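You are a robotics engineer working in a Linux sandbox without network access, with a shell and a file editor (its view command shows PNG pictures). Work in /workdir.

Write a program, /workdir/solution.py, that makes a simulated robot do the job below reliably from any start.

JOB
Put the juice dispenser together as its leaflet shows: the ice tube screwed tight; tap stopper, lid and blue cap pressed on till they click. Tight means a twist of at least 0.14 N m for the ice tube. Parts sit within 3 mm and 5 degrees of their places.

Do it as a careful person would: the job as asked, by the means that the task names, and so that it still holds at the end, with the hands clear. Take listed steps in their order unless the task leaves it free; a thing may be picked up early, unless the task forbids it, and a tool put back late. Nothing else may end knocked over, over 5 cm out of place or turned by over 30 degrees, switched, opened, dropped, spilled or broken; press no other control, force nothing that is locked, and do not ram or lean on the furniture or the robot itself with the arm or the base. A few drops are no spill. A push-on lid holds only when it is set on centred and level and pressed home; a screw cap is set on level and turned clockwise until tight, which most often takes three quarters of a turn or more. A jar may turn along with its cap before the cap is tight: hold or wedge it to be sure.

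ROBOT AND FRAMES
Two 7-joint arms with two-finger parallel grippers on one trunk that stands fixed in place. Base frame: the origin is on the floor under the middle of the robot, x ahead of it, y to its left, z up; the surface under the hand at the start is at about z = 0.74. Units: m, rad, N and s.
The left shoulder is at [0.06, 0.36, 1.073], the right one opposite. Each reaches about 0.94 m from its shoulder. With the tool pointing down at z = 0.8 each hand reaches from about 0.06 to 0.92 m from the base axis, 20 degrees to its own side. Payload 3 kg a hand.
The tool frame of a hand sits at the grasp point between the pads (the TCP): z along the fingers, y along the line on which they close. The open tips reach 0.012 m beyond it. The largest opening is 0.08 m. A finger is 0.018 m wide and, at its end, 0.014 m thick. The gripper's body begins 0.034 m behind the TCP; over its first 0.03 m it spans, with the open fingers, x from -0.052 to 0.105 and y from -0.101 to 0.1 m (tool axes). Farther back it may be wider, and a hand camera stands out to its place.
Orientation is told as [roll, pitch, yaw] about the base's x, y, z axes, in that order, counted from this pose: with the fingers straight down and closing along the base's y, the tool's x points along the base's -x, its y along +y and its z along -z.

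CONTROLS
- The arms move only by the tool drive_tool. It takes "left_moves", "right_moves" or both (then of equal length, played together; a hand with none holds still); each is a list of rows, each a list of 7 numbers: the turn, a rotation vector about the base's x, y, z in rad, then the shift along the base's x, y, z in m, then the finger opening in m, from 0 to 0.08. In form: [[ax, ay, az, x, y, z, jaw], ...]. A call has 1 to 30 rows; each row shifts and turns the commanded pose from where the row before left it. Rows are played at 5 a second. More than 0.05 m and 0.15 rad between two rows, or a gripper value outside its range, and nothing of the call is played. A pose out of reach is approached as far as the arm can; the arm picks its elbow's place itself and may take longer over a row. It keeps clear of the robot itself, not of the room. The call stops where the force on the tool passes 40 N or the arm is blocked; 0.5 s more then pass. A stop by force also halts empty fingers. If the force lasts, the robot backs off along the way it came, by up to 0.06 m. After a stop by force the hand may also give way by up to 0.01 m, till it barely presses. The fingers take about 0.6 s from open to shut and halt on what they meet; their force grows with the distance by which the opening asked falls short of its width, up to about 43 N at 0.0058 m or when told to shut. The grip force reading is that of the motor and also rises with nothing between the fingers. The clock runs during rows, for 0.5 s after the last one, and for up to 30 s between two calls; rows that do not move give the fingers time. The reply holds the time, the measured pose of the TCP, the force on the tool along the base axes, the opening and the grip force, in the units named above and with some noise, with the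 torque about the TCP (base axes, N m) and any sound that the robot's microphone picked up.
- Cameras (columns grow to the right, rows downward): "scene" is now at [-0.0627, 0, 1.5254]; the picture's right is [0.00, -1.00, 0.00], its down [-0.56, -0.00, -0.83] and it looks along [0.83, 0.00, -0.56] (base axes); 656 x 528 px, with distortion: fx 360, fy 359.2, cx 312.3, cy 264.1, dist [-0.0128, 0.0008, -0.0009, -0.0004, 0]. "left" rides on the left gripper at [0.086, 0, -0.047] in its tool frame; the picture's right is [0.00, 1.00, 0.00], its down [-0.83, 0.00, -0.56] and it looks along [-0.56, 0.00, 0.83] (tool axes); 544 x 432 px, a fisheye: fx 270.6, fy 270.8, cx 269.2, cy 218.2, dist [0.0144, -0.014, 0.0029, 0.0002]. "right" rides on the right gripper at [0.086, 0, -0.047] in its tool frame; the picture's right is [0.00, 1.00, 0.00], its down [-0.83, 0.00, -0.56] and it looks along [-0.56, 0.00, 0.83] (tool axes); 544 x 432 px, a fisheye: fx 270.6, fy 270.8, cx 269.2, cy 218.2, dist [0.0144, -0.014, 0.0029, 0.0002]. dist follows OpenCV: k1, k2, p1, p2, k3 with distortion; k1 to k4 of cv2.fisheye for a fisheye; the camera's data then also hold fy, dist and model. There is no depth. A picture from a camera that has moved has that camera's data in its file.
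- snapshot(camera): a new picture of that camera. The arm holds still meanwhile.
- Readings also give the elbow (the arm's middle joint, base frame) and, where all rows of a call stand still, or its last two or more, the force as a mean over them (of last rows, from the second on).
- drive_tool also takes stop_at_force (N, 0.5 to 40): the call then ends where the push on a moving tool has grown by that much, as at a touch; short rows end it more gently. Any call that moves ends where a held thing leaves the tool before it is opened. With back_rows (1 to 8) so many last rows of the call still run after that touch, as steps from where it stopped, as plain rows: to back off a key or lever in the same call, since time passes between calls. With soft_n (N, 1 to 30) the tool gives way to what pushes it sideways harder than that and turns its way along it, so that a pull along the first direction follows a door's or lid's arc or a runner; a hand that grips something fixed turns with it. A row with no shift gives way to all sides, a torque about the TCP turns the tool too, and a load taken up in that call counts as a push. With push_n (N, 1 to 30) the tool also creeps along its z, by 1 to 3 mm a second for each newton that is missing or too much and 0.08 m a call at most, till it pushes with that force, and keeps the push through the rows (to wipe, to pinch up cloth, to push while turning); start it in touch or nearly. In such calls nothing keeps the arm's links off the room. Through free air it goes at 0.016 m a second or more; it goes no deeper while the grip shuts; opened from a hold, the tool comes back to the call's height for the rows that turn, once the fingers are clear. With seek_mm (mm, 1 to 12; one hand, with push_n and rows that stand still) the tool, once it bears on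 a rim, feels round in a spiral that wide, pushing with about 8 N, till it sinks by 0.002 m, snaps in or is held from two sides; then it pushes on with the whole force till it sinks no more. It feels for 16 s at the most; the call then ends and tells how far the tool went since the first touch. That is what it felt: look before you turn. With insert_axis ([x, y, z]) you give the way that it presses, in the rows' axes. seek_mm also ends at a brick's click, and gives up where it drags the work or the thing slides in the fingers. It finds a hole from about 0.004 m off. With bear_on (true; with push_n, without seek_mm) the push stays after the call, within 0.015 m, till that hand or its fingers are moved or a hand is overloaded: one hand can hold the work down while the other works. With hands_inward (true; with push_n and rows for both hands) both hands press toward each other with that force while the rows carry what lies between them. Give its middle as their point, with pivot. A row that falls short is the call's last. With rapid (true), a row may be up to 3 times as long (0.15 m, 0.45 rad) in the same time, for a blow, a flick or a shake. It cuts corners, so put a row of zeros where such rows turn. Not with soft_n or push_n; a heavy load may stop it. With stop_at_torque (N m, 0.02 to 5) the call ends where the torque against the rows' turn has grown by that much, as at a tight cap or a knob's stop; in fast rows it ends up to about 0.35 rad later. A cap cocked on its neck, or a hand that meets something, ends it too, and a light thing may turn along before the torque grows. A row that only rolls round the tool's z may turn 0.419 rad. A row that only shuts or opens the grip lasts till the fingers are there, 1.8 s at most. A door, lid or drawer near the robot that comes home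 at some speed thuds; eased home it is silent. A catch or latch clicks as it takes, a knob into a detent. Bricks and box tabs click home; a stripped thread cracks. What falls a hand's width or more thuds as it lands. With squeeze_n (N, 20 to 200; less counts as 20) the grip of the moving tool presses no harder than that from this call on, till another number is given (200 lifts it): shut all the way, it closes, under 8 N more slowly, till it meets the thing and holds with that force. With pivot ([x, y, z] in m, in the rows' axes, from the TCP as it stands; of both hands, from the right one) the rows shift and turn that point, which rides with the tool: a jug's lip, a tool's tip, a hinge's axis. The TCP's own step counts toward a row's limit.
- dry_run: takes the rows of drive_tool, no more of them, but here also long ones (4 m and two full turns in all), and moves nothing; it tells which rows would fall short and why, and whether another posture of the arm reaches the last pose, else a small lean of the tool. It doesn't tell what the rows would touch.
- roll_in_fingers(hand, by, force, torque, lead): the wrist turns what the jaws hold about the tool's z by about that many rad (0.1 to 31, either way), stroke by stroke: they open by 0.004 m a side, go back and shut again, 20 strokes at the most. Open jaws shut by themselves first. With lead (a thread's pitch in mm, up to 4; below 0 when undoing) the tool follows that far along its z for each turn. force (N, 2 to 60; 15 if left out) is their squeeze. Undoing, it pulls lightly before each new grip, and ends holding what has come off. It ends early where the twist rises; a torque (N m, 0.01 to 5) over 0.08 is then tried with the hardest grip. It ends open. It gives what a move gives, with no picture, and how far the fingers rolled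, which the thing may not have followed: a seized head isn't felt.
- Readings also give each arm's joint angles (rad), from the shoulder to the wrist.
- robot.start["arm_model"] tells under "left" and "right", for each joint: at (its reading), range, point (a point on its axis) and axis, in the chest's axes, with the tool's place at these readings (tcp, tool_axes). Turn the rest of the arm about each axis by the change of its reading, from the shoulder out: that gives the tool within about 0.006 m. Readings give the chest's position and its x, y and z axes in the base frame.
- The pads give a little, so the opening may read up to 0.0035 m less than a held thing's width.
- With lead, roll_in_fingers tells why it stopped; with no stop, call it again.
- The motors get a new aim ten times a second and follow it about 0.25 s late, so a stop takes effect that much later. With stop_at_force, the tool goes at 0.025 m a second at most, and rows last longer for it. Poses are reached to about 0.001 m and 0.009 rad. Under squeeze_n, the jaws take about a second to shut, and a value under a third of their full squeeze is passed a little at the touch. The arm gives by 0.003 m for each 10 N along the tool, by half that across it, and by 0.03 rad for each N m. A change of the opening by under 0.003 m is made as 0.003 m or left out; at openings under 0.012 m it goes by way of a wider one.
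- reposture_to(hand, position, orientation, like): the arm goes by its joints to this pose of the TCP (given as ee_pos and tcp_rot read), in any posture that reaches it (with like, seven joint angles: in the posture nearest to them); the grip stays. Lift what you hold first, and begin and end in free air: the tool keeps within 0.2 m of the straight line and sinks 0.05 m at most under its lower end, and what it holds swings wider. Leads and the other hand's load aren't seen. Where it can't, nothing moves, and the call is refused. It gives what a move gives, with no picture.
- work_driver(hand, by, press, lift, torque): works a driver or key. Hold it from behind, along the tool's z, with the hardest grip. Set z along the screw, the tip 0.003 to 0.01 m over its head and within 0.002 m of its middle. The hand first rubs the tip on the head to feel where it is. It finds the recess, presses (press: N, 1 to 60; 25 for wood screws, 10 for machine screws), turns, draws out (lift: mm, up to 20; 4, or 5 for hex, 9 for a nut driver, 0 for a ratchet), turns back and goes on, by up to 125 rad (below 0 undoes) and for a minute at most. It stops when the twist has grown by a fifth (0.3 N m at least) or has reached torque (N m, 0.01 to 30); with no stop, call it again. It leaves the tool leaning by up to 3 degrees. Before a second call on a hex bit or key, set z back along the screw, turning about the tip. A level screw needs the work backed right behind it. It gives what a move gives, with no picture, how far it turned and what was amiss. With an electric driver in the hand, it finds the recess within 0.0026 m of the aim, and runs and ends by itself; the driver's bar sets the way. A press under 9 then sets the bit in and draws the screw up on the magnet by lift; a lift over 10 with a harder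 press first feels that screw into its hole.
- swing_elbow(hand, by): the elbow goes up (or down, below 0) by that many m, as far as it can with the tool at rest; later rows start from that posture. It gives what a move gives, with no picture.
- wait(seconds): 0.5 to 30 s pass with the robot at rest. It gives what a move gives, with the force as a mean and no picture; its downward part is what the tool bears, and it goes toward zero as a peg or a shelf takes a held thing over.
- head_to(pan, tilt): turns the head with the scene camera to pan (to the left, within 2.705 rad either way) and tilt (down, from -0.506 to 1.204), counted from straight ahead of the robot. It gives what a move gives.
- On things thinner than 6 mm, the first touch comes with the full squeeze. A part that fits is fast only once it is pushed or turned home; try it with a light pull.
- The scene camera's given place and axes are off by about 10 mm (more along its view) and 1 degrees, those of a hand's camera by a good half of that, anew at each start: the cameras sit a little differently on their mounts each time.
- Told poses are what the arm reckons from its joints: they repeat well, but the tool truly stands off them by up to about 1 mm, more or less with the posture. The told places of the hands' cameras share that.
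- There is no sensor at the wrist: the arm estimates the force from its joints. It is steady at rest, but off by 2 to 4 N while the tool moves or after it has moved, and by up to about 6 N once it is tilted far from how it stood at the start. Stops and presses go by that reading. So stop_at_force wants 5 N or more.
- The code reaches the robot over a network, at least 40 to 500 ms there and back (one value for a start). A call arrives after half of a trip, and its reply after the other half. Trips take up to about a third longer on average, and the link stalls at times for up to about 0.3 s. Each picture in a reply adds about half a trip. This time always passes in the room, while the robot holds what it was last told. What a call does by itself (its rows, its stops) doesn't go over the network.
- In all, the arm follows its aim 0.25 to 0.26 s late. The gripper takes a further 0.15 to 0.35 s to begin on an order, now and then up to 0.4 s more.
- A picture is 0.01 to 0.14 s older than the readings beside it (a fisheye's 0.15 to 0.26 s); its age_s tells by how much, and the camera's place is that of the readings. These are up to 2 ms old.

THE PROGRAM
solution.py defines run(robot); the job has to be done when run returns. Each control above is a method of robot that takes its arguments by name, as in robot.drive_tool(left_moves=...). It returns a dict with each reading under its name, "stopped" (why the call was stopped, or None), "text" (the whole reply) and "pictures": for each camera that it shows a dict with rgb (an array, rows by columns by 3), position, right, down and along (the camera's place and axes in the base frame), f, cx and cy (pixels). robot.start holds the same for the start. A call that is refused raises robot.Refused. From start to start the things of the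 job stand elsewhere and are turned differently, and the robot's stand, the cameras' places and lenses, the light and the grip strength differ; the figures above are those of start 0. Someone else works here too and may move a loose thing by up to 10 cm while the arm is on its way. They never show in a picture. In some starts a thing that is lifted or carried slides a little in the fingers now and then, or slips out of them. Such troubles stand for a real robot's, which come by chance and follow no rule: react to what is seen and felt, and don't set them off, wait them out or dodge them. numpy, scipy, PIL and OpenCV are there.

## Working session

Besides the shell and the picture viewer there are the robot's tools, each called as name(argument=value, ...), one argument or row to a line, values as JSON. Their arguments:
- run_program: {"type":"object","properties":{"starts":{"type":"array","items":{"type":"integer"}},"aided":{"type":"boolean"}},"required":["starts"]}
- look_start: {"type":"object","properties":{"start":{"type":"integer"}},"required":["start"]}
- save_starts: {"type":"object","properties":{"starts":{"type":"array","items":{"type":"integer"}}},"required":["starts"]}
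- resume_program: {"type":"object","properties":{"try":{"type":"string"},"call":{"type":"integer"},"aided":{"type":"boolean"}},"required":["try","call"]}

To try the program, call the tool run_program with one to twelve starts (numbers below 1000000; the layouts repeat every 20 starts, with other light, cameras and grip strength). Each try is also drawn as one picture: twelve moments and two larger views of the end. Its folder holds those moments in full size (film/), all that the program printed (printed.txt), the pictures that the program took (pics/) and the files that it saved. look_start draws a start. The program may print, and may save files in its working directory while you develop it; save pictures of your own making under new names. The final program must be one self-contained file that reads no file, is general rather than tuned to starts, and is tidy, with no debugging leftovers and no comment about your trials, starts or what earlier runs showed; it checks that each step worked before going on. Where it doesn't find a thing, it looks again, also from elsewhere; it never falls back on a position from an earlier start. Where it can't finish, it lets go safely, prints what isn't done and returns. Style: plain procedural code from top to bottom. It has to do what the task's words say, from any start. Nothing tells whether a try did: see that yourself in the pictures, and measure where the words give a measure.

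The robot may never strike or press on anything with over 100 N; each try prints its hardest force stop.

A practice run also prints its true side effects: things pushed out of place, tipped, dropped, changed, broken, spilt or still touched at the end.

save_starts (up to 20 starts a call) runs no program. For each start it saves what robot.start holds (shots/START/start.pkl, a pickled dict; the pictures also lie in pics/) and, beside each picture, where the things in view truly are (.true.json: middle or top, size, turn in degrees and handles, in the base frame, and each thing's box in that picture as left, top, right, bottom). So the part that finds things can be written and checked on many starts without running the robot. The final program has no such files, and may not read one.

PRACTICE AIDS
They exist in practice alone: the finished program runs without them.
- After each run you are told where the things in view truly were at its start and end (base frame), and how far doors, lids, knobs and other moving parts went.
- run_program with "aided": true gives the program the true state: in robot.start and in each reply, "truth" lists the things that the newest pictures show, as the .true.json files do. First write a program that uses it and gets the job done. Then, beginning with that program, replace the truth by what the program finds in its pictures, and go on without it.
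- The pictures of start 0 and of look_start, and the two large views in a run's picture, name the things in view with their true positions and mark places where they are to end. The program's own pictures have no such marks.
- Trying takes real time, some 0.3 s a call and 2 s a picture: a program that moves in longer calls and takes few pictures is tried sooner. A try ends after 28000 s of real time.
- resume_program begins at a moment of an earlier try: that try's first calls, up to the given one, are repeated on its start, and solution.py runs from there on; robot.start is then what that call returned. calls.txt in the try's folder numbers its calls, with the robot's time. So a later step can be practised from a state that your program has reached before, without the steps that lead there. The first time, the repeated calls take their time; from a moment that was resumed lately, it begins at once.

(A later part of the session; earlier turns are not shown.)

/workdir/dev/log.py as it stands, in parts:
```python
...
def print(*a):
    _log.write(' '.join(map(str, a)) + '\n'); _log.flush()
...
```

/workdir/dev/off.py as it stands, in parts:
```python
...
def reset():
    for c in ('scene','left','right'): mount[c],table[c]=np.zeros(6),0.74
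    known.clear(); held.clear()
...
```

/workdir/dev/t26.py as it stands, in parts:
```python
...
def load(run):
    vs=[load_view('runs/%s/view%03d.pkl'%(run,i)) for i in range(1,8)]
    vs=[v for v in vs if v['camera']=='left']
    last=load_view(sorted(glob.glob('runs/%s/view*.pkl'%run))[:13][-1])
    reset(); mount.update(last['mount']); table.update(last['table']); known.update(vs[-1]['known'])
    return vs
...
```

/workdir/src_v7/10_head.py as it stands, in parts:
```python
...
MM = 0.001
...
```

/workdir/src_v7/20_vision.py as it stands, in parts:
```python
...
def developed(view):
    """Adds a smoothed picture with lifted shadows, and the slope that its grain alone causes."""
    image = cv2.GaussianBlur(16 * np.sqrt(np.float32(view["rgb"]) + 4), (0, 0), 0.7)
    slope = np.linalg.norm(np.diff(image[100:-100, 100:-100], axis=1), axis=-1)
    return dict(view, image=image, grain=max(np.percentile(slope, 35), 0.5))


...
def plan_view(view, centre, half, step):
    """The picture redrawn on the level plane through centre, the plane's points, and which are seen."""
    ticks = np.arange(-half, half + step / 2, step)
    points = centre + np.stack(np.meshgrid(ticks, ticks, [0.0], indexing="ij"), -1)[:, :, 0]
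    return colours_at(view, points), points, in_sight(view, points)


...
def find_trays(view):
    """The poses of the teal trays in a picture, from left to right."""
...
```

```bash
cd /workdir && cat src/10_head.py src/20_vision.py
```

```text
"""Puts the juice dispenser together in the leaflet's order, guided by the hand cameras."""
import cv2
import numpy as np
from scipy.ndimage import grey_dilation, maximum_filter
from scipy.optimize import least_squares
from scipy.spatial.transform import Rotation

MM = 0.001
DEG = np.pi / 180
UP = np.array([0.0, 0.0, 1.0])
PIXEL = 1 / 270  # angle of one pixel of a hand camera
FINGERS_DOWN = np.diag([-1.0, 1.0, -1.0])
CAMERA_AT = np.array([0.086, 0.0, -0.047])
CAMERA_ALONG = np.array([-0.562, 0.0, 0.827])
SIDE = {"left": 1, "right": -1}
OTHER = {"left": "right", "right": "left"}
OWN_TRAY = {"left": "tank tray", "right": "parts tray"}

# Shapes in mm, from the lowest point of a thing's axis, with x toward the tap.
#   bodies: solids of revolution, as x of the axis: (z, radius) from the bottom up
#   rims:   further circles (x, z, radius)
#   rods:   edges and thin cylinders (start, end, start radius, end radius)
#   plate:  (bottom z, top z, corners of one half of a flat base)
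#   bulk:   further room that it takes (x, top z, radius)
#   mark:   (z, radius, colour) of the circle by which it is recognised
#   rest:   height over the table at which it is laid out
TRAY = dict(plate=(0, 14, [(-145, 0), (-145, 110), (-130, 125), (130, 125), (145, 110), (145, 0)]), rest=0)
COLUMN = dict(bodies={0: [(12.5, 60.5), (55, 57), (100, 62), (115, 62)]}, rims=[(0, 115, 58.3)],
              mark=(115, 62, "orange"), rest=0)
LEAFLET = [(0, -210, 2), (0, 210, 2), (146, 210, 265), (146, -210, 265)]  # corners, from the middle of its foot
SHAPES = {
    "leaflet": dict(rods=[(LEAFLET[index - 1], LEAFLET[index], 0, 0) for index in range(4)]),
    "tank tray": TRAY,
    "parts tray": TRAY,
    "grid's peg": dict(bodies={0: [(-24, 13), (0, 13)]}),
    "stopper's peg": dict(bodies={0: [(0, 11), (10, 11)]}),
    "column": COLUMN,
    "stand": dict(COLUMN, bodies={**COLUMN["bodies"], 97: [(12.5, 33), (17.5, 33)]},
                  rims=COLUMN["rims"] + [(97, 17.5, 30.6)],
                  rods=[(start, (69, y, 137), 0, 0) for y in (-14.3, 14.3) for start in ((69, y, 92), (61, y, 137))],
                  plate=(4.5, 10.2, [(-66, 0), (-66, 38), (-57.3, 57.8), (-38, 66), (50.7, 66), (119, 45.3),
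                                     (130.3, 37), (136, 24), (136, 0)]),
                  bulk=[(56, 137, 17), (90, 12, 50)]),
    "cup": dict(bodies={0: [(0, 27.2), (2.5, 28.5), (20, 28.9)]}, rims=[(0, 20, 25.8)], mark=(20, 29, "black"), rest=4),
    "grid": dict(bodies={0: [(0.3, 21.5), (3.7, 25.3), (6.5, 25.3), (6.5, 29), (11, 29)]},
                 mark=(11, 29, "dotted"), rest=28),
    "tank": dict(bodies={0: [(4, 5), (16.6, 5)], 97: [(13.5, 11.7), (37.8, 11.7)]},
                 rims=[(0, 135, 62), (0, 134.8, 59), (0, 3.8, 55.4), (97, 37.8, 8.6)],
                 rods=[((0, 0, 10), (0, 0, 130), 55.4, 61.7), ((58, 0, 20.7), (85, 0, 20.7), 6.2, 6.2)],
                 bulk=[(0, 135, 62)], mark=(135, 60.5, None), rest=4),
    "stopper": dict(bodies={0: [(0, 4.7), (1.9, 6.3), (3.7, 6.7), (16.8, 7), (16.8, 13.9), (28.1, 13.7), (30.2, 10.4),
                                (30.8, 7)]}, mark=(28, 14, "red"), rest=4),
    "tube": dict(bodies={0: [(0, 20.5), (14, 20.5), (14, 19.9), (168, 19.8)]}, rims=[(0, 168, 17.1), (0, 0, 7)],
                 mark=(168, 17, None), rest=4),
    "lid": dict(bodies={0: [(0.5, 56.5), (9, 58), (9, 65), (13.8, 65.2), (18, 28), (30, 28)]},
                rims=[(0, 30, 21.3), (0, 0.5, 51.4)], mark=(13.5, 65, "orange"), rest=4),
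    "cap": dict(bodies={0: [(0.5, 24.5), (16.2, 24.7), (17.5, 22.5), (18.2, 19.5)]}, rims=[(0, 0.5, 20.6)],
                mark=(15, 25, "blue"), rest=4),
}
FACING = ("stand", "tank", "tank tray", "parts tray")  # things that are not round
# Weights of log red, green and blue that make a colour stand out, and the sum from which on it counts as that colour.
COLOURS = {"orange": ((2, 0, -2), -2), "red": ((2, -3, 1), 0.6), "blue": ((0, -2, 2), 0.1),
           "black": ((-0.5, -0.5, -0.5), -np.inf)}

# The parts in the leaflet's order, in mm and degrees.
#   width, opening: of the grip; tips, tilts: height of the fingertips on the part and their lean, the best first
#   if_fallen: further leans, for a part that lies on its side
#   on, seat: the thing that takes the part, and (x, z) of its place there
#   lead_in: from how far over its place the part can touch; play: how far over it the part rests before it is home
#   peek: from where (back, sideways, up) the hand sees both the part and its place
PARTS = {
    "cup": dict(hand="right", width=57, opening=72, squeeze=20, tips=[9, 12], tilts=[33],
                on="stand", seat=(97, 12), lead_in=6, play=0, peek=(55, 0, 65)),
    "grid": dict(hand="right", width=57, opening=72, squeeze=20, tips=[3.5], tilts=[33],
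                 on="stand", seat=(97, 26), lead_in=7, play=2, peek=(55, 0, 65)),
    "tank": dict(hand="left", width=3.5, opening=32, squeeze=200, tips=[110], tilts=[0],
                 on="stand", seat=(0, 105), lead_in=32, play=0, peek=(0, 60, 70)),
    "stopper": dict(hand="right", width=27, opening=41, squeeze=200, tips=[15], tilts=[25], if_fallen=[50, 62, 75],
                    on="tank", seat=(97, 22), lead_in=16, play=1.5, peek=(35, 0, 40)),
    "tube": dict(hand="left", width=39.5, opening=62, squeeze=200, tips=[144], tilts=[0],
                 on="tank", seat=(0, 5), lead_in=12, play=4, peek=(0, 0, 150)),
    "lid": dict(hand="right", width=55, opening=72, squeeze=200, tips=[19.5], tilts=[0, 10, 20, 27, 32],
                on="tank", seat=(0, 126), lead_in=47, play=1.5, peek=(0, 125, 70)),
    "cap": dict(hand="right", width=49, opening=64, squeeze=200, tips=[4, 11], tilts=[0, 10, 20, 27, 32],
                if_fallen=[38], on="lid", seat=(0, 36), lead_in=11, play=1.5, peek=(0, 60, 40)),
}
# How a hand takes a part that has fallen over: (radius, height, width, least lean, most lean), with the lean
# of the fingers counted from the part's axis, so that 180 is from its underside.
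SPARE_GRIPS = {"cup": (0, 10, 57, 155, 180), "grid": (0, 9, 57, 155, 180), "tank": (59.7, 122, 3.5, 0, 50),
               "stopper": (0, 3, 13.5, 155, 180), "tube": (0, 144, 39.5, 0, 90), "lid": (54.5, -4.5, 5.3, 145, 180),
               "cap": (0, 9, 49, 155, 180)}
# The left tool's place and orientation as it passes a part to the right one, and postures with the elbows kept in.
OFFER_AT, OFFER_TURN = [0.52, 0.0, 1.18], [-90 * DEG, -45 * DEG, 0.0]
PASSING = {"left": [0.33, -0.07, 0.04, 2.27, 1.8, 1.27, -1.45], "right": [0.28, -0.35, 0.0, 2.4, 1.55, 0.9, 0.3]}
# Grips on the stand, as (place, turn of the tool against the stand, width): the tap's fork, and the rim across from it.
FORK, REAR_RIM = ((67, 0, 130), 0, 29), ((-59, 0, 120), 90, 6.5)
TALL = ("tank", "tube")
PRESSED = ("stopper", "lid", "cap")
TO_WALL = 0.28  # from the middle of the tank's tray
TIGHT = 0.35  # N m asked of the wrist, well over the 0.14 that the ice tube needs

readings = {}    # the newest readings of the robot
jaw = {}         # hand: the opening last asked for
parked = set()   # the hands that are out of the way
mount = {}       # camera: how it sits off its told place (shift and turn in its own axes)
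table = {}       # camera: the table's height as that camera measures it
known = {}       # thing: its pose (position, axes) as last seen
home = {}        # part: its pose on its tray
held = {}        # hand: its part's name, pose in the tool's frame and width, and the tries left with this grip
in_vain = []     # the poses at which a tool failed to take or leave a part
placed = []      # the parts that are in their places
heard = []       # the sounds of the present step


# ---------------------------------------------------------------- geometry

def turned(rotation_vector):
    return Rotation.from_rotvec(rotation_vector).as_matrix()


def turn_between(axes, goal):
    return Rotation.from_matrix(goal @ axes.T).as_rotvec()


def toward(angle):
    return np.stack([np.cos(angle), np.sin(angle), 0 * np.asarray(angle, float)], -1)


def wrapped(angle, middle=0.0):
    return (angle - middle + np.pi) % (2 * np.pi) - np.pi + middle


def unit(vectors):
    return vectors / (np.linalg.norm(vectors, axis=-1, keepdims=True) + 1e-12)


def bearing(vector):
    return np.arctan2(vector[1], vector[0])


def combined(frame, pose):
    return frame[0] + frame[1] @ pose[0], Rotation.from_matrix(frame[1] @ pose[1]).as_matrix()


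def relative(frame, pose):
    return (pose[0] - frame[0]) @ frame[1], frame[1].T @ pose[1]


def inverse(pose):
    return -pose[0] @ pose[1], pose[1].T


def lean_of(pose):
    return np.arccos(np.clip(pose[1][2, 2], -1, 1))


def are_close(pose, other, millimetres, degrees):
    return (np.linalg.norm(pose[0] - other[0]) < millimetres * MM
            and np.linalg.norm(turn_between(pose[1], other[1])) < degrees * DEG)


def nudged(pose, step, frame):
    """The pose after a step (shift and turn) that is given in a frame."""
    return combined(frame, combined((step[:3], turned(step[3:])), relative(frame, pose)))


def pointing(heading, tilt=0.0):
    """Tool axes with the camera looking toward heading and the fingers leaning that way by tilt."""
    return turned(heading * UP) @ turned([0, -tilt, 0]) @ FINGERS_DOWN


def tool(hand):
    axes = Rotation.from_euler("xyz", readings[hand + "_tcp_rot"]).as_matrix() @ FINGERS_DOWN
    return np.array(readings[hand + "_ee_pos"], float), axes


# ---------------------------------------------------------------- pictures

def look(robot, camera):
    """Takes a picture at rest and returns it with all that is needed to measure in it."""
    noted(robot.wait(seconds=0.5))
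    picture = robot.snapshot(camera=camera)["pictures"][camera]
    axes = np.column_stack([picture["right"], picture["down"], picture["along"]])
    view = dict(picture, camera=camera, axes=Rotation.from_matrix(axes).as_matrix())
    if camera in SIDE:
        position, axes = tool(camera)
        view.update(position=position + axes @ CAMERA_AT, tool=(position, axes),
                    opening=readings[camera + "_opening"])
    return developed(view)


def developed(view):
    """Adds a smoothed picture with lifted shadows, and the slope that its grain alone causes."""
    image = cv2.GaussianBlur(16 * np.sqrt(np.float32(view["rgb"]) + 4), (0, 0), 0.7)
    slope = np.linalg.norm(np.diff(image[100:-100, 100:-100], axis=1), axis=-1)
    return dict(view, image=image, grain=max(np.percentile(slope, 35), 0.5))


def eye_of(view):
    offset = mount[view["camera"]]
    return view["position"] + view["axes"] @ offset[:3], view["axes"] @ turned(offset[3:])


def pixels(view, points):
    eye, axes = eye_of(view)
    x, y, z = np.moveaxis((points - eye) @ axes, -1, 0)
    off_axis, k = np.hypot(x, y) + 1e-9, view["dist"]
    if view["model"] == "fisheye":
        angle = np.arctan2(off_axis, z)
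        bent = angle * np.polyval([k[3], k[2], k[1], k[0], 1], np.minimum(angle, 1.3) ** 2)
    else:
        slope = off_axis / np.maximum(z, 1e-3)
        bent = slope * np.polyval([k[4], k[1], k[0], 1], np.minimum(slope, 1.5) ** 2)
    return np.stack([view["f"] * x * bent / off_axis + view["cx"],
                     view["fy"] * y * bent / off_axis + view["cy"]], -1)


def colours_at(view, points):
    return cv2.remap(view["image"], np.float32(pixels(view, points)), None, cv2.INTER_LINEAR,
                     borderMode=cv2.BORDER_REPLICATE)


def in_sight(view, points):
    """Which points lie in the picture and not behind the camera's own gripper."""
    height, width = view["rgb"].shape[:2]
    u, v = np.moveaxis(pixels(view, points), -1, 0)
    inside = (u > 3) & (u < width - 4) & (v > 3) & (v < height - 4)
    if "tool" not in view:
        return inside
    position, axes = view["tool"]
    eye = (eye_of(view)[0] - position) @ axes
    ray = (points - position) @ axes - eye
    share = (eye[0] - 9 * MM) / np.maximum(-ray[..., 0], 1e-6)
    _, y, z = np.moveaxis(eye + share[..., None] * ray, -1, 0)
    fingers = (z < 14 * MM) & (abs(y) > view["opening"] / 2 - MM) | (z < -28 * MM)
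    return inside & (np.hypot(u - view["cx"], v - view["cy"]) < 262) & ~(fingers & (share < 1.1))


def cones_of(name):
    """The slices of a thing's solid bodies, as (x, bottom z, bottom radius, top z, top radius)."""
    return [(x, *low, *high) for x, profile in SHAPES[name].get("bodies", {}).items()
            for low, high in zip(profile, profile[1:]) if high[0] > low[0]]


def hidden_by(name, pose, points, eye):
    """Which points are covered by the solid bodies of a thing."""
    start = (points - pose[0]) @ pose[1] / MM
    ray = (eye - points) @ pose[1] / MM
    rise = np.where(abs(ray[:, 2]) < 1e-6, 1e-6, ray[:, 2])
    covered = np.zeros(len(points), bool)
    for x, low, low_radius, high, high_radius in cones_of(name):
        across = start[:, :2] - (x, 0)
        ends = np.sort([(low + 0.2 - start[:, 2]) / rise, (high - 0.2 - start[:, 2]) / rise], axis=0).clip(0, 1)
        nearest = -(across * ray[:, :2]).sum(1) / ((ray[:, :2] ** 2).sum(1) + 1e-9)
        for share in (nearest.clip(*ends), *ends):
            radius = np.interp(start[:, 2] + share * rise, (low, high), (low_radius, high_radius))
            distance = np.linalg.norm(across + share[:, None] * ray[:, :2], axis=1)
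            covered |= (ends[1] > ends[0]) & (distance < radius - 0.4)
    return covered


def circle(x, z, radius):
    return (x, 0, z) + radius * toward(np.linspace(0, 2 * np.pi, 40 + int(radius)))


def curves_of(name, eye):
    """The sharp edges and the contours of a thing as chains of points, for an eye in its own frame (mm)."""
    shape = SHAPES[name]
    curves = [circle(*rim) for rim in shape.get("rims", [])]
    for x, profile in shape.get("bodies", {}).items():
        slopes = unit(np.diff([(profile[0][0], 0), *profile, (profile[-1][0], 0)], axis=0))
        for (z, radius), below, above in zip(profile, slopes, slopes[1:]):
            ring = circle(x, z, radius)
            outward = ((eye - ring) * (ring - (x, 0, z))).sum(1) / radius
            faces = [rise * outward > widening * (eye[2] - z) for rise, widening in (below, above)]
            shows = (faces[0] != faces[1]) | faces[0] & (below @ above < 0.4)
            curves.append(np.where(shows[:, None], ring, np.nan))
    rods = shape.get("rods", []) + [((x, 0, low), (x, 0, high), low_radius, high_radius)
                                    for x, low, low_radius, high, high_radius in cones_of(name)]
    for start, end, start_radius, end_radius in rods:
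        along = np.subtract(end, start)
        level = (eye - start) @ along / (along @ along)
        out = eye - start - level * along
        cosine = (start_radius + level * (end_radius - start_radius)) / (np.linalg.norm(out) + 1e-9)
        for side in (1, -1)[:2 if start_radius else 1] if abs(cosine) < 1 else ():
            normal = cosine * unit(out) + side * np.sqrt(1 - cosine ** 2) * unit(np.cross(along, out))
            curves.append(np.linspace(start + start_radius * normal, end + end_radius * normal,
                                      5 + int(np.linalg.norm(along) / 6)))
    bottom, top, corners = shape.get("plate", (0, 0, []))
    for side in (1, -1):
        for (x0, y0), (x1, y1) in zip(corners, corners[1:]):
            faces_eye = (y0 - y1) * (eye[0] - x0) + (x1 - x0) * (side * eye[1] - y0) > 0
            z = bottom if faces_eye else top
            curves.append(np.linspace((x0, side * y0, z), (x1, side * y1, z), 3 + int(np.hypot(x1 - x0, y1 - y0) / 8)))
    return curves


def outline(view, name, pose):
    """Points and steps along those edges of a thing that the picture should show."""
    eye = eye_of(view)[0]
    curves = curves_of(name, (eye - pose[0]) @ pose[1] / MM)
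    points = np.vstack([(curve[1:] + curve[:-1]) / 2 for curve in curves]) * MM @ pose[1].T + pose[0]
    steps = np.vstack([np.diff(curve, axis=0) for curve in curves]) * MM @ pose[1].T
    seen = in_sight(view, points) & ~np.isnan(points[:, 0])
    for other, other_pose in {**known, name: pose}.items():
        seen[seen] = ~hidden_by(other, other_pose, points[seen], eye)
    return points[seen], steps[seen]


def edges_near(view, name, pose, span):
    """Scans across a thing's outline, span pixels to each side in half pixels, for edges in the picture.

    Gives the points, their worth (length in pixels), how their place in the picture (pixels)
    follows a shift of the point, and the strength and exact place of the edges on each scan.
    """
    points, steps = outline(view, name, pose)
    if len(points) < 8:
        return None
    rays = points - eye_of(view)[0]
    pixel = np.linalg.norm(rays, axis=1, keepdims=True) * PIXEL
    across = np.cross(steps, unit(rays))
    worth = np.linalg.norm(across / pixel, axis=1).clip(0, 8)
    across = unit(across)
    along = np.cross(unit(rays), across)
    places = np.arange(-2 * span - 2, 2 * span + 3) / 2
    scans = points[:, None] + places[:, None] * (across * pixel)[:, None]
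    colour = sum(colours_at(view, scans + shift * (along * pixel)[:, None]) for shift in (-1.3, 0, 1.3)) / 3
    slope = np.linalg.norm(colour[:, 2:] - colour[:, :-2], axis=-1)
    before, middle, after = slope[:, :-2], slope[:, 1:-1], slope[:, 2:]
    peak = (middle > before) & (middle >= after)
    strength = peak * middle ** 2 / (middle ** 2 + (2.5 * view["grain"]) ** 2)
    place = places[2:-2] + peak * 0.25 * (after - before) / np.maximum(2 * middle - before - after, 1e-6)
    return points, worth, across / pixel, strength, place


def leverage(points, follow, frame):
    """How the points move in the picture when their thing shifts and turns in a frame."""
    return np.hstack([follow @ frame[1], np.cross(points - frame[0], follow) @ frame[1]])


def support(views, name, pose, tolerance=1.0):
    """The share of a thing's outline that has an edge in the pictures, and that outline's length."""
    found = length = 0.0
    for view in views:
        edges = edges_near(view, name, pose, int(2 * tolerance) + 1)
        if edges:
            _, worth, _, strength, place = edges
            found += worth @ (strength * np.exp(-0.5 * (place / tolerance) ** 2)).max(1)
            length += worth.sum()
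    return found / (length + 20), length


def roughly_fitted(views, name, pose, slack, frame):
    """Tries many poses within slack (shifts and turns), in ever closer rounds, and keeps the best."""
    trials = np.random.default_rng(0).uniform(-1, 1, (3000, 6))
    for narrowing in (1, 0.4, 0.15):
        steps, score = trials * slack * narrowing, np.zeros(len(trials))
        for view in views:
            distance = np.linalg.norm(frame[0] - eye_of(view)[0])
            span = int(np.clip(narrowing * (1.5 * slack[:3].max() / distance + 0.6 * slack[3:].max()) / PIXEL, 4, 50))
            edges = edges_near(view, name, pose, span)
            if edges:
                points, worth, follow, strength, _ = edges
                width = int(3 + span / 3)
                near = grey_dilation(strength, structure=-np.linspace(-1, 1, 2 * width + 1)[None] ** 2).clip(0)
                column = np.rint(2 * leverage(points, follow, frame) @ steps.T).astype(int) + 2 * span
                score += worth @ np.take_along_axis(near, column.clip(0, 4 * span), 1)
        pose = nudged(pose, steps[score.argmax()] * score.any(), frame)
    return pose


def refined(views, poses, slacks, frames, camera_slack=np.zeros(6)):
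    """Draws the outlines of things onto the nearest edges; with camera_slack the mount is fitted too."""
    names, camera = list(poses), views[0]["camera"]
    slack = np.concatenate([slacks[name] for name in names] + [camera_slack])
    moved = np.zeros(len(slack))
    for tolerance in (2.0, 1.4, 1.0, 0.7, 0.7):
        normal, pull = np.eye(len(slack)), -moved
        for view in views:
            for index, name in enumerate(names):
                edges = edges_near(view, name, poses[name], 4)
                if not edges:
                    continue
                points, worth, follow, strength, place = edges
                weights = strength / (1 + (place / tolerance) ** 2) ** 2
                best = np.arange(len(points)), weights.argmax(1)
                rows = np.zeros((len(points), len(slack)))
                rows[:, 6 * index:6 * index + 6] = leverage(points, follow, frames[name])
                rows[:, -6:] = -leverage(points, follow, eye_of(view))
                weighted = (rows * slack).T * weights[best] * worth / 4
                normal, pull = normal + weighted @ (rows * slack), pull + weighted @ place[best]
        step = np.linalg.solve(normal, pull)
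        moved += step
        steps = (step * slack).reshape(-1, 6)
        poses = {name: nudged(poses[name], steps[index], frames[name]) for index, name in enumerate(names)}
        mount[camera] = mount[camera] + steps[-1]
    return poses


def fitted(views, name, pose, slack, frame=None):
    """The pose that fits the pictures best within slack (mm and degrees, in frame or the thing's own)."""
    slack, frame = np.array(slack, float) * np.repeat([MM, DEG], 3), frame or pose
    pose = roughly_fitted(views, name, pose, slack, frame)
    return refined(views, {name: pose}, {name: slack / 2}, {name: frame})[name]


def plan_view(view, centre, half, step):
    """The picture redrawn on the level plane through centre, the plane's points, and which are seen."""
    ticks = np.arange(-half, half + step / 2, step)
    points = centre + np.stack(np.meshgrid(ticks, ticks, [0.0], indexing="ij"), -1)[:, :, 0]
    return colours_at(view, points), points, in_sight(view, points)


def likeness(view, name, position, half):
    """Maps, around position, how much the picture looks like the thing's marking circle in shape and colour."""
    height, radius, colour = SHAPES[name]["mark"]
    margin = int(radius) + 12
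    image, points, seen = plan_view(view, position + height * MM * UP, (half + margin) * MM, MM)
    x, y = np.mgrid[-margin:margin + 1, -margin:margin + 1]
    distance, angle = np.hypot(x, y), np.arctan2(y, x)
    ring = np.exp(-0.5 * ((distance - radius) / 1.2) ** 2)
    ring /= ring.sum()
    along_x, along_y = np.gradient(image, axis=(0, 1))
    energy = (along_x ** 2 + along_y ** 2).sum(-1)
    weight = seen / (energy + view["grain"] ** 2)
    roundness = (cv2.filter2D((along_x ** 2 - along_y ** 2).sum(-1) * weight, -1, ring * np.cos(2 * angle))
                 + cv2.filter2D(2 * (along_x * along_y).sum(-1) * weight, -1, ring * np.sin(2 * angle)))
    contrast = np.zeros_like(roundness)
    if colour:
        tone = 2 * np.log(image)
        if colour == "dotted":
            cue = 9 * np.float64(cv2.morphologyEx(tone.mean(-1), cv2.MORPH_BLACKHAT, np.ones((7, 7))).clip(0, 0.7))
        else:
            cue = np.maximum(tone @ COLOURS[colour][0], COLOURS[colour][1])
        inner, outer = (cv2.filter2D(cue * seen, -1, zone / zone.sum())
                        / (cv2.filter2D(1.0 * seen, -1, zone / zone.sum()) + 1e-3)
                        for zone in (distance < 0.65 * radius, abs(distance - radius - 7) < 4.5))
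        contrast = (inner - outer).clip(-1, 1) * (cv2.filter2D(1.0 * seen, -1, ring) > 0.3)
    cut = slice(margin, -margin)
    return roundness[cut, cut], contrast[cut, cut], points[cut, cut] - height * MM * UP


def candidates(views, name, position, half, count):
    """The likeliest places of an upright thing at position's height, as (score, place), the best first."""
    score = 0
    for view in views:
        roundness, contrast, places = likeness(view, name, position, half)
        score = score + cv2.GaussianBlur(maximum_filter(roundness, 3) + 0.5 * contrast, (0, 0), 0.8)
    peaks = np.argwhere(score == maximum_filter(score, 15))
    peaks = sorted(map(tuple, peaks), key=lambda peak: -score[peak])[:count]
    return [(score[peak] / len(views), places[peak]) for peak in peaks]


def lying_poses(views, name, spot, half):
    """Poses of a long part on its side, one for each heading: where a strip of its size is greyer than all around."""
    length, radius = SHAPES[name]["mark"][:2]
    plans = [plan_view(view, spot + (radius + 7) * MM * UP, (half + 105) * MM, 3 * MM) for view in views]
    grey = sum(np.where(seen, -np.ptp(np.log(image), axis=-1), -0.3).clip(-0.3) for image, _, seen in plans)
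    x, y = np.mgrid[-105:106:3, -105:106:3]
    poses = []
    for angle in np.arange(0, 360, 5) * DEG:
        along, across = abs(x * np.cos(angle) + y * np.sin(angle)), abs(y * np.cos(angle) - x * np.sin(angle))
        beyond = np.maximum(along - length / 2, across - radius)
        strip, around = beyond < 0, (beyond > 6) & (beyond < 18)
        score = cv2.filter2D(grey, -1, strip / strip.sum() - around / around.sum())
        middle = plans[0][1].reshape(-1, 3)[score.argmax()]
        poses.append((middle - length / 2 * MM * toward(angle), turned(angle * UP) @ turned([0, np.pi / 2, 0])))
    return poses


def best_facing(views, name, pose):
    """The pose turned about its own axis as fits the pictures best."""
    poses = [(pose[0], pose[1] @ turned(angle * UP)) for angle in np.arange(0, 360, 4) * DEG]
    return max(poses, key=lambda each: support(views, name, each, 2.5)[0]) if name in FACING else pose


def find_trays(view):
    """The poses of the teal trays in a picture, from left to right."""
    step = 3 * MM
    centre = np.array([0.6, 0.1, table[view["camera"]] + 10 * MM])
    image, points, seen = plan_view(view, centre, 0.7, step)
    red, green, blue = np.moveaxis(2 * np.log(image), -1, 0)
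    teal = seen & (green - red > 0.2) & (blue - red > 0.12) & (blue - green < 0.3)
    teal = cv2.morphologyEx(np.uint8(teal), cv2.MORPH_OPEN, np.ones((3, 3)))
    teal = cv2.morphologyEx(teal, cv2.MORPH_CLOSE, np.ones((9, 9)))
    trays = []
    for contour in cv2.findContours(teal, cv2.RETR_EXTERNAL, cv2.CHAIN_APPROX_SIMPLE)[0]:
        corners = cv2.boxPoints(cv2.minAreaRect(contour))[:, ::-1] * step
        short, long = sorted(np.diff(corners[:3], axis=0), key=np.linalg.norm)
        if abs(np.linalg.norm(short) - 0.25) < 0.04 and abs(np.linalg.norm(long) - 0.29) < 0.05:
            position = points[0, 0] + [*corners.mean(0), -10 * MM]
            trays.append((position, turned(bearing(long * np.sign(long[0])) * UP)))
    return sorted(trays, key=lambda pose: -pose[0][1])
```

```bash
cd /workdir && cat dev/ev.py dev/final.py dev/mk.sh; ls shots | head -100 | tr '\n' ' '; ls runs | wc -l
```

```text
# offline accuracy check: recalibrate, then refit every logged view from the true pose; summary per (held part, thing)
import sys,collections
exec(open('dev/off.py').read())
def mid_err(n,p,t):
    t=[e for e in t if e['name']==TN[n]][0]
    return (p[0]+p[1]@np.array([{'stand':.035,'tank':.0235}.get(n,0),0,t['size'][2]/2])-t['centre'])/MM,t['tilt']
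rows=collections.defaultdict(list)
for d in sys.argv[1:]:
    V=load_run(d); reset(); T=sum((v['truth'] for v in V),[])
    tr=find_trays(V[0]); gap=(tr[0][0]+tr[1][0])/2
    calibrate(V[1:5],'column',gap,['stand']); calibrate(V[7:11],'lid',tr[1][0],('lid','cup','grid','stopper','cap'))
    print('==',d,mount['left'][:3]/MM,mount['right'][:3]/MM,{k:round(float(v)*1000,1) for k,v in table.items()})
    for k,v in enumerate(V):
        h=v['camera']
        if h not in v['held']: continue
        part=v['held'][h][0]; known.clear()
        for o in ('stand','cup','grid','tank','stopper','tube','lid','cap'):
            p=true_pose(v['truth'],o)
            if p: known[o]=(p[0]+(table[h]-0.74)*UP,p[1])
        for n in dict.fromkeys([part,PARTS[part]['on'],*(['stand'] if part=='stopper' else ['tank'] if part=='lid' else [])]):
            if n not in known: continue
            p=known[n]
            q=fitted([v],n,p,(6,1,8,1,8,1),v['tool']) if n==part else fitted([v],n,p,(6,6,1,0,0,4*(n in FACING)))
            e,tt=mid_err(n,q,v['truth']); f=unit((q[0]-eye_of(v)[0])*[1,1,0])
            if tt<2: rows[part,n].append((e@f,np.cross(f,e)[2],e[2],np.degrees(q[1][:,2]@f),support([v],n,q)[0]*100))
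for k,r in rows.items():
    r=np.array(r); print('%-8s %-8s n=%2d far/side/z/tilt/share mean'%(*k,len(r)),r.mean(0).round(1),'sd',r.std(0).round(1))
import glob, re, py_compile
text = ''.join(open(p).read() for p in sorted(glob.glob('/workdir/src/*.py')))
lines = [l for l in text.split('\n') if not re.match(r'\s*trace\(', l)]
text = '\n'.join(lines)
text = re.sub(r'\n+(# -{20,})', r'\n\n\n\1', text)
open('/workdir/solution.py', 'w').write(text)
py_compile.compile('/workdir/solution.py', doraise=True)
for i, l in enumerate(text.split('\n'), 1):
    if len(l) > 120: print('LONG', i, len(l), l.strip()[:70])
    if 'trace' in l: print('TRACE', i, l)
print(len(text.split('\n')), 'lines')
#!/bin/sh
cd /workdir; cat src/*.py dev/log.py > solution.py; python3 -m py_compile solution.py
0 1 10 11 12 13 14 15 16 17 18 19 2 3 4 5 6 7 8 9 199
```

```bash
cd /workdir && cat src/40_find.py; sed -n '/^def run/,$p' src/50_job.py; cat dev/off.py; cat runs/053_start2035/pics/009_scene.json
```

```text
# ---------------------------------------------------------------- finding things

def rest_height(camera, name):
    return table[camera] + SHAPES[name]["rest"] * MM


def seat_of(name):
    """The pose that a part has in its place."""
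    x, z = PARTS[name]["seat"]
    return combined(known[PARTS[name]["on"]], (np.array([x, 0, z]) * MM, np.eye(3)))


def is_there(views, name, pose, least=0.5):
    """Whether the pictures show the thing in that pose, by the least share of its outline and by its colour."""
    share, axis, contrast = support(views, name, pose)[0], pose[1][:, 2], 1
    if name in PARTS and name not in TALL:
        under_mark = pose[0] + SHAPES[name]["mark"][0] * MM * (axis * (0.9 + 0.1 * axis[2]) - UP)
        contrast = max(likeness(view, name, under_mark, 1)[1].max() for view in views)
    trace("is_there", name, pose, share=share, contrast=contrast)
    if name == "cup":  # the empty ring on the stand has much the same outline, but is not dark inside
        return share > 0.5 and share + contrast / 4 > 0.74
    if name == "grid" and axis[2] < 0:  # its underside shows no holes, and so looks like the cup
        return share > least and contrast < 0.2 and np.linalg.norm((pose[0] - known["cup"][0])[:2]) > 30 * MM
    return share > least and contrast > 0.2


def found(views, name, around, half):
    """Searches pictures for an upright thing within half (mm) of a place; gives the best score and pose."""
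    results = []
    for score, position in candidates(views, name, around, half, 3):
        if not results or score > 0.7 * results[0][0]:
            pose = best_facing(views, name, (position, np.eye(3)))
            pose = fitted(views, name, pose, (5, 5, 1, 0, 0, 6 * (name in FACING)))
            results.append((score, support(views, name, pose)[0], pose))
    score, share, pose = max(results, key=lambda result: result[0] * result[1])
    trace("found", name, pose, score=score, share=share)
    return score * share, pose


def rough_place(view, name, around):
    """Where a round thing seems to be to a camera that is not yet calibrated."""
    poses = []
    for lift in (-20, -10, 0, 10, 20):
        for _, position in candidates([view], name, around + lift * MM * UP, 130, 2):
            ray = unit(position + SHAPES[name]["mark"][0] * MM * UP - eye_of(view)[0])
            frame = position, Rotation.align_vectors([ray], [UP])[0].as_matrix()
            poses.append(fitted([view], name, (position, np.eye(3)), (6, 6, 25, 0, 0, 0), frame))
    return max(poses, key=lambda pose: support([view], name, pose)[0])[0]


def calibrate(views, anchor, around, names):
    """Works out how a hand's camera sits on its mount, from pictures of the same things taken from all sides."""
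    hand = views[0]["camera"]
    mount[hand] = np.zeros(6)
    for name in names:
        known.pop(name, None)
    around = np.array([*around[:2], rest_height(hand, anchor)])
    places = [rough_place(view, anchor, around) for view in views]

    def misfit(guess):
        errors = [(place + view["axes"] @ guess[3:] - guess[:3]) / (2 * MM) for view, place in zip(views, places)]
        return np.concatenate([*errors, guess[3:] / (20 * MM), [(guess[2] - around[2]) / MM]])

    rough = least_squares(misfit, [*np.median(places, 0), 0, 0, 0], loss="cauchy", x_scale=MM)
    mount[hand][:3] = rough.x[3:]
    poses = {}
    for name in names:
        score, pose = found(views, name, np.array([*rough.x[:2], rest_height(hand, name)]), 10 if poses == {} else 260)
        if score > 0.3:
            known[name] = poses[name] = pose
    slacks = {name: np.array([5 * MM, 5 * MM, 0.2 * MM, 0, 0, 5 * DEG * (name in FACING)]) for name in poses}
    for _ in range(2):
        poses = refined(views, poses, slacks, poses, np.repeat([10 * MM, DEG], 3))
        known.update(poses)
    if names[0] not in poses or any(support([view], names[0], poses[names[0]])[0] < 0.6 for view in views):
        return False
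    table[hand] += np.mean([pose[0][2] - rest_height(hand, name) for name, pose in poses.items()])
    trace("mount " + hand, None, None, shift=mount[hand][:3] / MM, turn=mount[hand][3:] / DEG, rough=rough.fun[:-4].std() * 2, table=table[hand] / MM)
    return True


def middle_of_trays():
    return (known["tank tray"][0] + known["parts tray"][0]) / 2


def survey_trays(robot):
    """Finds both trays with the head's camera, with the arms out of its sight."""
    for hand in SIDE:
        park(robot, hand)
    for pan, tilt in ((0, 0.6), (0.3, 0.75), (-0.3, 0.75), (0.5, 0.6), (0, 0.9)):
        noted(robot.head_to(pan=pan, tilt=tilt))
        trays = find_trays(look(robot, "scene"))
        if len(trays) == 2:
            known["tank tray"], known["parts tray"] = trays
            return
    raise RuntimeError("the two trays are nowhere to be seen")


def survey_left(robot, swing):
    """Calibrates the left camera on the stand, and finds the leaflet, the tank and the tube."""
    middle, tray = middle_of_trays(), known["tank tray"][0]
    views = [view_from(robot, "left", middle + 0.09 * UP, heading + swing, tilt, distance, 0.96)
             for heading, tilt, distance in ((0, 20, 0.22), (45, 0, 0.25), (-45, -20, 0.25), (-100, 0, 0.22))]
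    if not calibrate(views, "column", middle, ["stand"]):
        raise RuntimeError("the left camera's pictures of the stand do not agree")
    poses = [fitted(views, "leaflet", (middle + [0.19, sideways, 0], np.eye(3)), (45, 60, 0, 0, 0, 12))
             for sideways in (-0.1, -0.05, 0, 0.05, 0.1)]
    known["leaflet"] = max(poses, key=lambda pose: support(views, "leaflet", pose)[0])
    trace("leaflet", "leaflet", known["leaflet"], share=support(views, "leaflet", known["leaflet"])[0])
    views = [view_from(robot, "left", tray + 0.11 * UP, heading + swing, tilt, 0.25, 0.98)
             for heading, tilt in ((-30, 0), (20, -15))]
    known["tank tray"] = fitted(views, "tank tray", known["tank tray"], (35, 35, 0, 0, 0, 5))
    for name in ("tank", "tube"):
        known[name] = found(views, name, np.array([*tray[:2], rest_height("left", name)]), 220)[1]
    for name in ("tank", "tube"):
        if not is_there(views, name, known[name]):
            search(robot, name)


def survey_right(robot, swing):
    """Calibrates the right camera on the small parts, and finds these."""
    tray, names = known["parts tray"][0], ["lid", "cup", "grid", "stopper", "cap"]
    views = [view_from(robot, "right", tray + 0.02 * UP, heading + swing, *rest) for heading, *rest
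             in ((-45, 0, 0.25, 0.9), (0, 25, 0.22, 0.85), (45, -20, 0.25, 0.9), (100, 0, 0.2, 0.9))]
    if not calibrate(views, "lid", tray, names):
        raise RuntimeError("the right camera's pictures of the lid do not agree")
    known["parts tray"] = fitted(views, "parts tray", known["parts tray"], (35, 35, 0, 0, 0, 5))
    for name in names:
        if name not in known or not is_there(views, name, known[name]):
            search(robot, name)
    known["grid's peg"], known["stopper's peg"] = known["grid"], known["stopper"]


def note_place(name, pose):
    """Keeps a thing's new place at the height that it had; all that is built together with it has moved along."""
    built, old = ["stand", *placed], known[name]
    pose = np.array([*pose[0][:2], old[0][2]]), pose[1]
    for other in built if name in built else [name]:
        known[other] = combined(pose, relative(old, known[other]))


def refitted(view, name, frame, *slacks):
    """A thing's pose within the first slack of what is known, or within a wider one where that fits clearly better."""
    poses = [fitted([view], name, known[name], slack, frame) for slack in slacks]
    scores = [support([view], name, pose)[0] for pose in poses] - 0.1 * np.linspace(0, 1, len(slacks)) ** 1.5
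    return poses[scores.argmax()]


def seen_again(view, name):
    """Measures a thing anew where it was, or else around there; tells whether it is in the picture."""
    turn, level = name in FACING, (known[name][0], np.eye(3))
    pose = refitted(view, name, level, (0.7, 0.7, 0.5, 0, 0, 0.5 * turn), (6, 6, 1, 0, 0, 4 * turn))
    if not is_there([view], name, pose, 0.54):
        elsewhere = found([view], name, known[name][0], 130)[1]
        if lean_of(pose) < 5 * DEG and is_there([view], name, elsewhere, 0.62):
            pose = elsewhere
        elif not is_there([view], name, pose, 0.42 if name == "stand" else 0.5):
            return False
    note_place(name, pose)
    return True


def poses_through(name, point):
    """Poses of a part in all attitudes, with its axis through a point."""
    attitudes = [turned(heading * DEG * UP) @ turned([0, lean * DEG, 0]) for lean in range(0, 181, 30)
                 for heading in range(0, 360, 30 if lean % 180 else 6 if name in FACING else 360)]
    return [(point - share * SHAPES[name]["mark"][0] * MM * axes[:, 2], axes)
            for axes in attitudes for share in (1, 0.8, 0.4, 0)]


def middle_of(name, pose):
    return pose[0] + pose[1] @ [0, 0, rims_of(name)[:, 2].max() / 2]


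def is_taken(point, name):
    """Whether a point lies inside a known thing other than the named one."""
    return any(hidden_by(other, known[other], point[None], point + MM * UP)[0] for other in known if other != name)


def is_near_seat(name, pose, millimetres=50):
    return lean_of(pose) < 40 * DEG and np.linalg.norm(pose[0] - seat_of(name)[0]) < millimetres * MM


def can_rest(name, pose, floor):
    """Whether a pose is neither sunk into the floor or into another thing, nor high in the air."""
    is_free = is_near_seat(name, pose) or not is_taken(middle_of(name, pose), name)
    return is_free and -8 * MM < rims_of(name, pose)[:, 2].min() - floor < 45 * MM


def evidence(views, name, pose, tolerance=1.0):
    """By how much the edges that are seen on a thing's outline outweigh those that are missing."""
    share, length = support(views, name, pose, tolerance)
    return (share - 0.4) * np.sqrt(length)


def likely_marks(views, name, spot, half):
    """Up to six separate points, at various heights over a spot, where a loose part's marking circle may be."""
    mark = SHAPES[name]["mark"][0]
    spots = [each for level in sorted({10 - mark, 22 - mark, 2, 14, 28, 40})
             for each in candidates(views, name, spot + level * MM * UP, half, 5)]
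    points = []
    for _, position in sorted(spots, key=lambda each: -each[0]):
        point = position + mark * MM * UP
        is_free = is_near_seat(name, (position, np.eye(3))) or not is_taken(point - 4 * MM * UP, name)
        if is_free and all(np.linalg.norm(point - other) > 11 * MM for other in points):
            points.append(point)
    return points[:6]


def resting_pose(views, name, spot, half):
    """The likeliest pose of a loose part within half (mm) of a spot on its floor, however it lies, or None."""
    turn, distance = 6 * (name in FACING), np.linalg.norm(spot - eye_of(views[0])[0])

    def likeliest(poses, count):
        return sorted(poses, key=lambda pose: -evidence(views, name, pose, 4 * MM / (distance * PIXEL)))[:count]

    def settled(pose):
        pose = fitted(views, name, pose, (10, 10, 10, 20, 20, turn), (middle_of(name, pose), pose[1]))
        return fitted(views, name, pose, (3, 3, 3, 6, 6, turn))

    def doubt(pose):
        return -evidence(views, name, pose) * (1.1 if abs(pose[1][2, 2]) > 0.9999 else 1)

    starts = [seat_of(name), known.get(name, seat_of(name))]
    if name in TALL:
        starts += likeliest(lying_poses(views, name, spot, half), 10)
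    for point in likely_marks(views, name, spot, half):
        poses = [pose for pose in poses_through(name, point) if can_rest(name, pose, spot[2])]
        for low, high, count in ((0, 15, 1), (15, 165, 4), (165, 181, 1)):
            starts += likeliest([pose for pose in poses if low <= lean_of(pose) / DEG < high], count)
    poses = [fitted(views, name, start, (7, 7, 8, 0, 0, turn)) for start in starts] + [*map(settled, starts)]
    poses += [settled(best_facing(views, name, pose)) for pose in sorted(poses, key=doubt)[:8]]
    for pose in sorted(poses, key=doubt):
        if can_rest(name, pose, spot[2]) and is_there(views, name, pose, 0.6):
            return pose
    return None


def looked_over(robot, hand, target, swing, distance, lowest):
    """Two pictures of a target from above, taken from two sides."""
    return [view_from(robot, hand, target, (heading + swing) * SIDE[hand], tilt, distance, lowest)
            for heading, tilt in ((10, -15), (-60, -5))]


def search_built(robot, hand, name):
    """Looks for the stand, or a part that is built onto it, around where it was."""
    for swing in (0, 45, -45):
        views = looked_over(robot, hand, middle_of(name, known[name]), swing, 0.26, 1.05 if "tank" in placed else 0.98)
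        pose = found(views, name, known[name][0], 200)[1]
        if is_there(views, name, pose, 0.6):
            return note_place(name, pose)
    raise RuntimeError(f"the {name} is nowhere to be seen")


def search(robot, name):
    """Looks for a loose part where it was, at its seat and over the rest of the table, and then at it from close."""
    hand, seat = PARTS[name]["hand"], seat_of(name)[0]
    tray, under_seat = known[OWN_TRAY[hand]][0], seat[2] + (PARTS[name]["lead_in"] - 42) * MM
    last = known.pop(name)[0] if name in known else tray
    for place, swing in ((last, 0), (seat, 0), (last, 45), (middle_of_trays(), 0), (tray, 0), (tray, -45)):
        floor = max(under_seat, table[hand]) if place is seat else table[hand]
        target = np.array([*place[:2], floor + SHAPES[name]["mark"][0] * MM / 2])
        views = looked_over(robot, hand, target, swing, 0.26, 1.05 if "tank" in placed else 0.98)
        if pose := resting_pose(views, name, np.array([*place[:2], floor]), 80 if floor > table[hand] else 220):
            known[name], target = pose, middle_of(name, pose)
            views = looked_over(robot, hand, target, swing, 0.24 if name in TALL else 0.16, 0)
            if pose := resting_pose(views, name, np.array([*target[:2], floor]), 60 if name in TALL else 20):
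                trace("resting", name, pose, share=support(views, name, pose)[0], lean=lean_of(pose) / DEG)
                return known.update({name: pose})
            del known[name]
    raise RuntimeError(f"the {name} is nowhere to be seen")


def measure_grip(view):
    """Measures how the part lies in the fingers, where it may have slid; tells whether it was made out there."""
    hand = view["camera"]
    name = held[hand]["name"]
    pose = refitted(view, name, view["tool"],
                    (0.25, 0.7, 0.25, 0.2, 0.5, 0.2), (0.5, 1, 0.5, 0.3, 1, 0.3), (8, 1, 10, 1, 10, 1))
    if name in FACING:
        known[name] = pose
        pose = fitted([view], name, pose, (0.3, 0.3, 0.3, 0, 0, 7))
    trace("grip", name, pose, share=support([view], name, pose)[0], shift=(relative(view["tool"], pose)[0] - held[hand]["pose"][0]) / MM, turn=turn_between(held[hand]["pose"][1], relative(view["tool"], pose)[1]) / DEG)
    if support([view], name, pose)[0] < 0.48:
        return False
    known[name], held[hand]["pose"] = pose, relative(view["tool"], pose)
    return True
def run(robot):
    readings.update(robot.start)
    for camera in ("scene", *SIDE):
        mount[camera], table[camera] = np.zeros(6), 0.74
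    jaw.update(left=0.08, right=0.08)
    succeeds(robot, assemble)
    for hand in SIDE:
        succeeds(robot, park, hand)
    missing = [name for name in PARTS if name not in placed]
    print("Not done: " + ", ".join(missing) + "." if missing else "The dispenser is put together.")
import sys, glob, pickle, time, json
import numpy as np, cv2
sys.path.insert(0,'dev')
src=''.join(open(f).read() for f in sorted(glob.glob('src/*.py')))
def trace(*a,**k): pass
exec(compile(src,'src','exec'))
np.set_printoptions(precision=2,suppress=True,linewidth=170)
TN={'stand':'dispenser stand','cup':'drip cup','grid':'drip grid','tank':'dispenser tank','stopper':'tap stopper','tube':'ice tube','lid':'dispenser lid','cap':'ice tube cap','parts tray':'dispenser parts tray','tank tray':'dispenser tank tray'}
def true_pose(truth,name):
    t=[e for e in truth if e['name']==TN[name]]
    if not t: return None
    t=t[0]; a=np.radians(t['yaw']-90); c=np.array([*t['centre'][:2],t['foot_top_z'][0]])
    c=c-{'stand':0.035,'tank':0.0235}.get(name,0)*toward(a)
    return c,turned(a*UP)
def load_view(f):
    d=pickle.load(open(f,'rb')); d['rgb']=cv2.imdecode(d['png'],1)[:,:,::-1].copy(); d['file']=f
    return developed(d)
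def load_run(d): return [load_view(f) for f in sorted(glob.glob(d+'/**/view*.pkl',recursive=True))]
def reset():
    for c in ('scene','left','right'): mount[c],table[c]=np.zeros(6),0.74
    known.clear(); held.clear()
def draw(view,poses,sc=2,crop=None):
    im=cv2.resize(view['rgb'][:,:,::-1],None,fx=sc,fy=sc,interpolation=cv2.INTER_CUBIC); allu=[]
    for n,p in poses.items():
        e=edges_near(view,n,p,3)
        if not e: continue
        hit=(e[3]*np.exp(-0.5*e[4]**2)).max(1)
        u=(pixels(view,e[0])+0.5)*sc-0.5; allu.append(u)
        for q,h in zip(u,hit): cv2.circle(im,(int(round(q[0]*4)),int(round(q[1]*4))),4,(0,255,0) if h>0.45 else (255,0,255),-1,cv2.LINE_AA,2)
    if crop and allu:
        u=np.vstack(allu); lo=np.maximum(u.min(0)-crop,0).astype(int); hi=(u.max(0)+crop).astype(int); im=im[lo[1]:hi[1],lo[0]:hi[0]]
    return im[::-1,::-1].copy() if view['camera']!='scene' else im
from vis import tile
def newheld(h): return {k:(dict(name=g[0],pose=g[1]) if isinstance(g,tuple) else g) for k,g in h.items()}
{"position": [-0.0632, -0.0, 1.5243], "right": [-0.0002, -1.0, 0.0], "down": [-0.5644, 0.0001, -0.8255], "along": [0.8255, -0.0002, -0.5644], "f": 362.6, "cx": 312.3, "cy": 264.1, "fy": 361.8, "dist": [-0.0128, 0.0008, -0.0009, -0.0004, 0], "model": "radial", "age_s": 0.041}
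```

```bash
cd /workdir && cat > dev/t31.py <<'EOF'
exec(open('dev/off.py').read())
def scene(f):
    d=json.load(open(f[:-4]+'.json')); d['rgb']=cv2.imread(f)[:,:,::-1].copy()
    axes=np.column_stack([d['right'],d['down'],d['along']])
    return developed(dict(d,position=np.array(d['position']),camera='scene',axes=Rotation.from_matrix(axes).as_matrix()))
if __name__=='__main__':
    reset(); ims=[]
    for f in sorted(glob.glob('runs/053_start2035/pics/0*_scene.png'))[1:]:
        view=scene(f); step=3*MM
        image, points, seen = plan_view(view, np.array([0.6,0.1,0.75]), 0.7, step)
        red, green, blue = np.moveaxis(2 * np.log(image), -1, 0)
        teal = seen & (green - red > 0.2) & (blue - red > 0.12) & (blue - green < 0.3)
        t2 = cv2.morphologyEx(np.uint8(teal), cv2.MORPH_OPEN, np.ones((3, 3)))
        t2 = cv2.morphologyEx(t2, cv2.MORPH_CLOSE, np.ones((9, 9)))
        print(f,[tuple(np.round(np.array(cv2.minAreaRect(c)[1])*3)) for c in cv2.findContours(t2, cv2.RETR_EXTERNAL, cv2.CHAIN_APPROX_SIMPLE)[0] if cv2.contourArea(c)>500], len(find_trays(view)))
        rgb=np.uint8(((image/16)**2-4).clip(0,255))[::-1,::-1,::-1]
        ims.append(np.vstack([rgb[120:400],cv2.cvtColor(t2[::-1,::-1]*255,cv2.COLOR_GRAY2BGR)[120:400]]))
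    cv2.imwrite('dev/a.png',np.hstack(ims[:3]))
EOF
python3 dev/t31.py
```

```text
runs/053_start2035/pics/009_scene.png [(np.float64(260.0), np.float64(312.0)), (np.float64(367.0), np.float64(272.0))] 1
runs/053_start2035/pics/012_scene.png [(np.float64(260.0), np.float64(309.0)), (np.float64(346.0), np.float64(275.0))] 1
runs/053_start2035/pics/015_scene.png [(np.float64(263.0), np.float64(318.0)), (np.float64(351.0), np.float64(112.0))] 1
runs/053_start2035/pics/018_scene.png [(np.float64(257.0), np.float64(307.0)), (np.float64(377.0), np.float64(271.0))] 1
runs/053_start2035/pics/021_scene.png [(np.float64(263.0), np.float64(317.0)), (np.float64(364.0), np.float64(278.0))] 1
```

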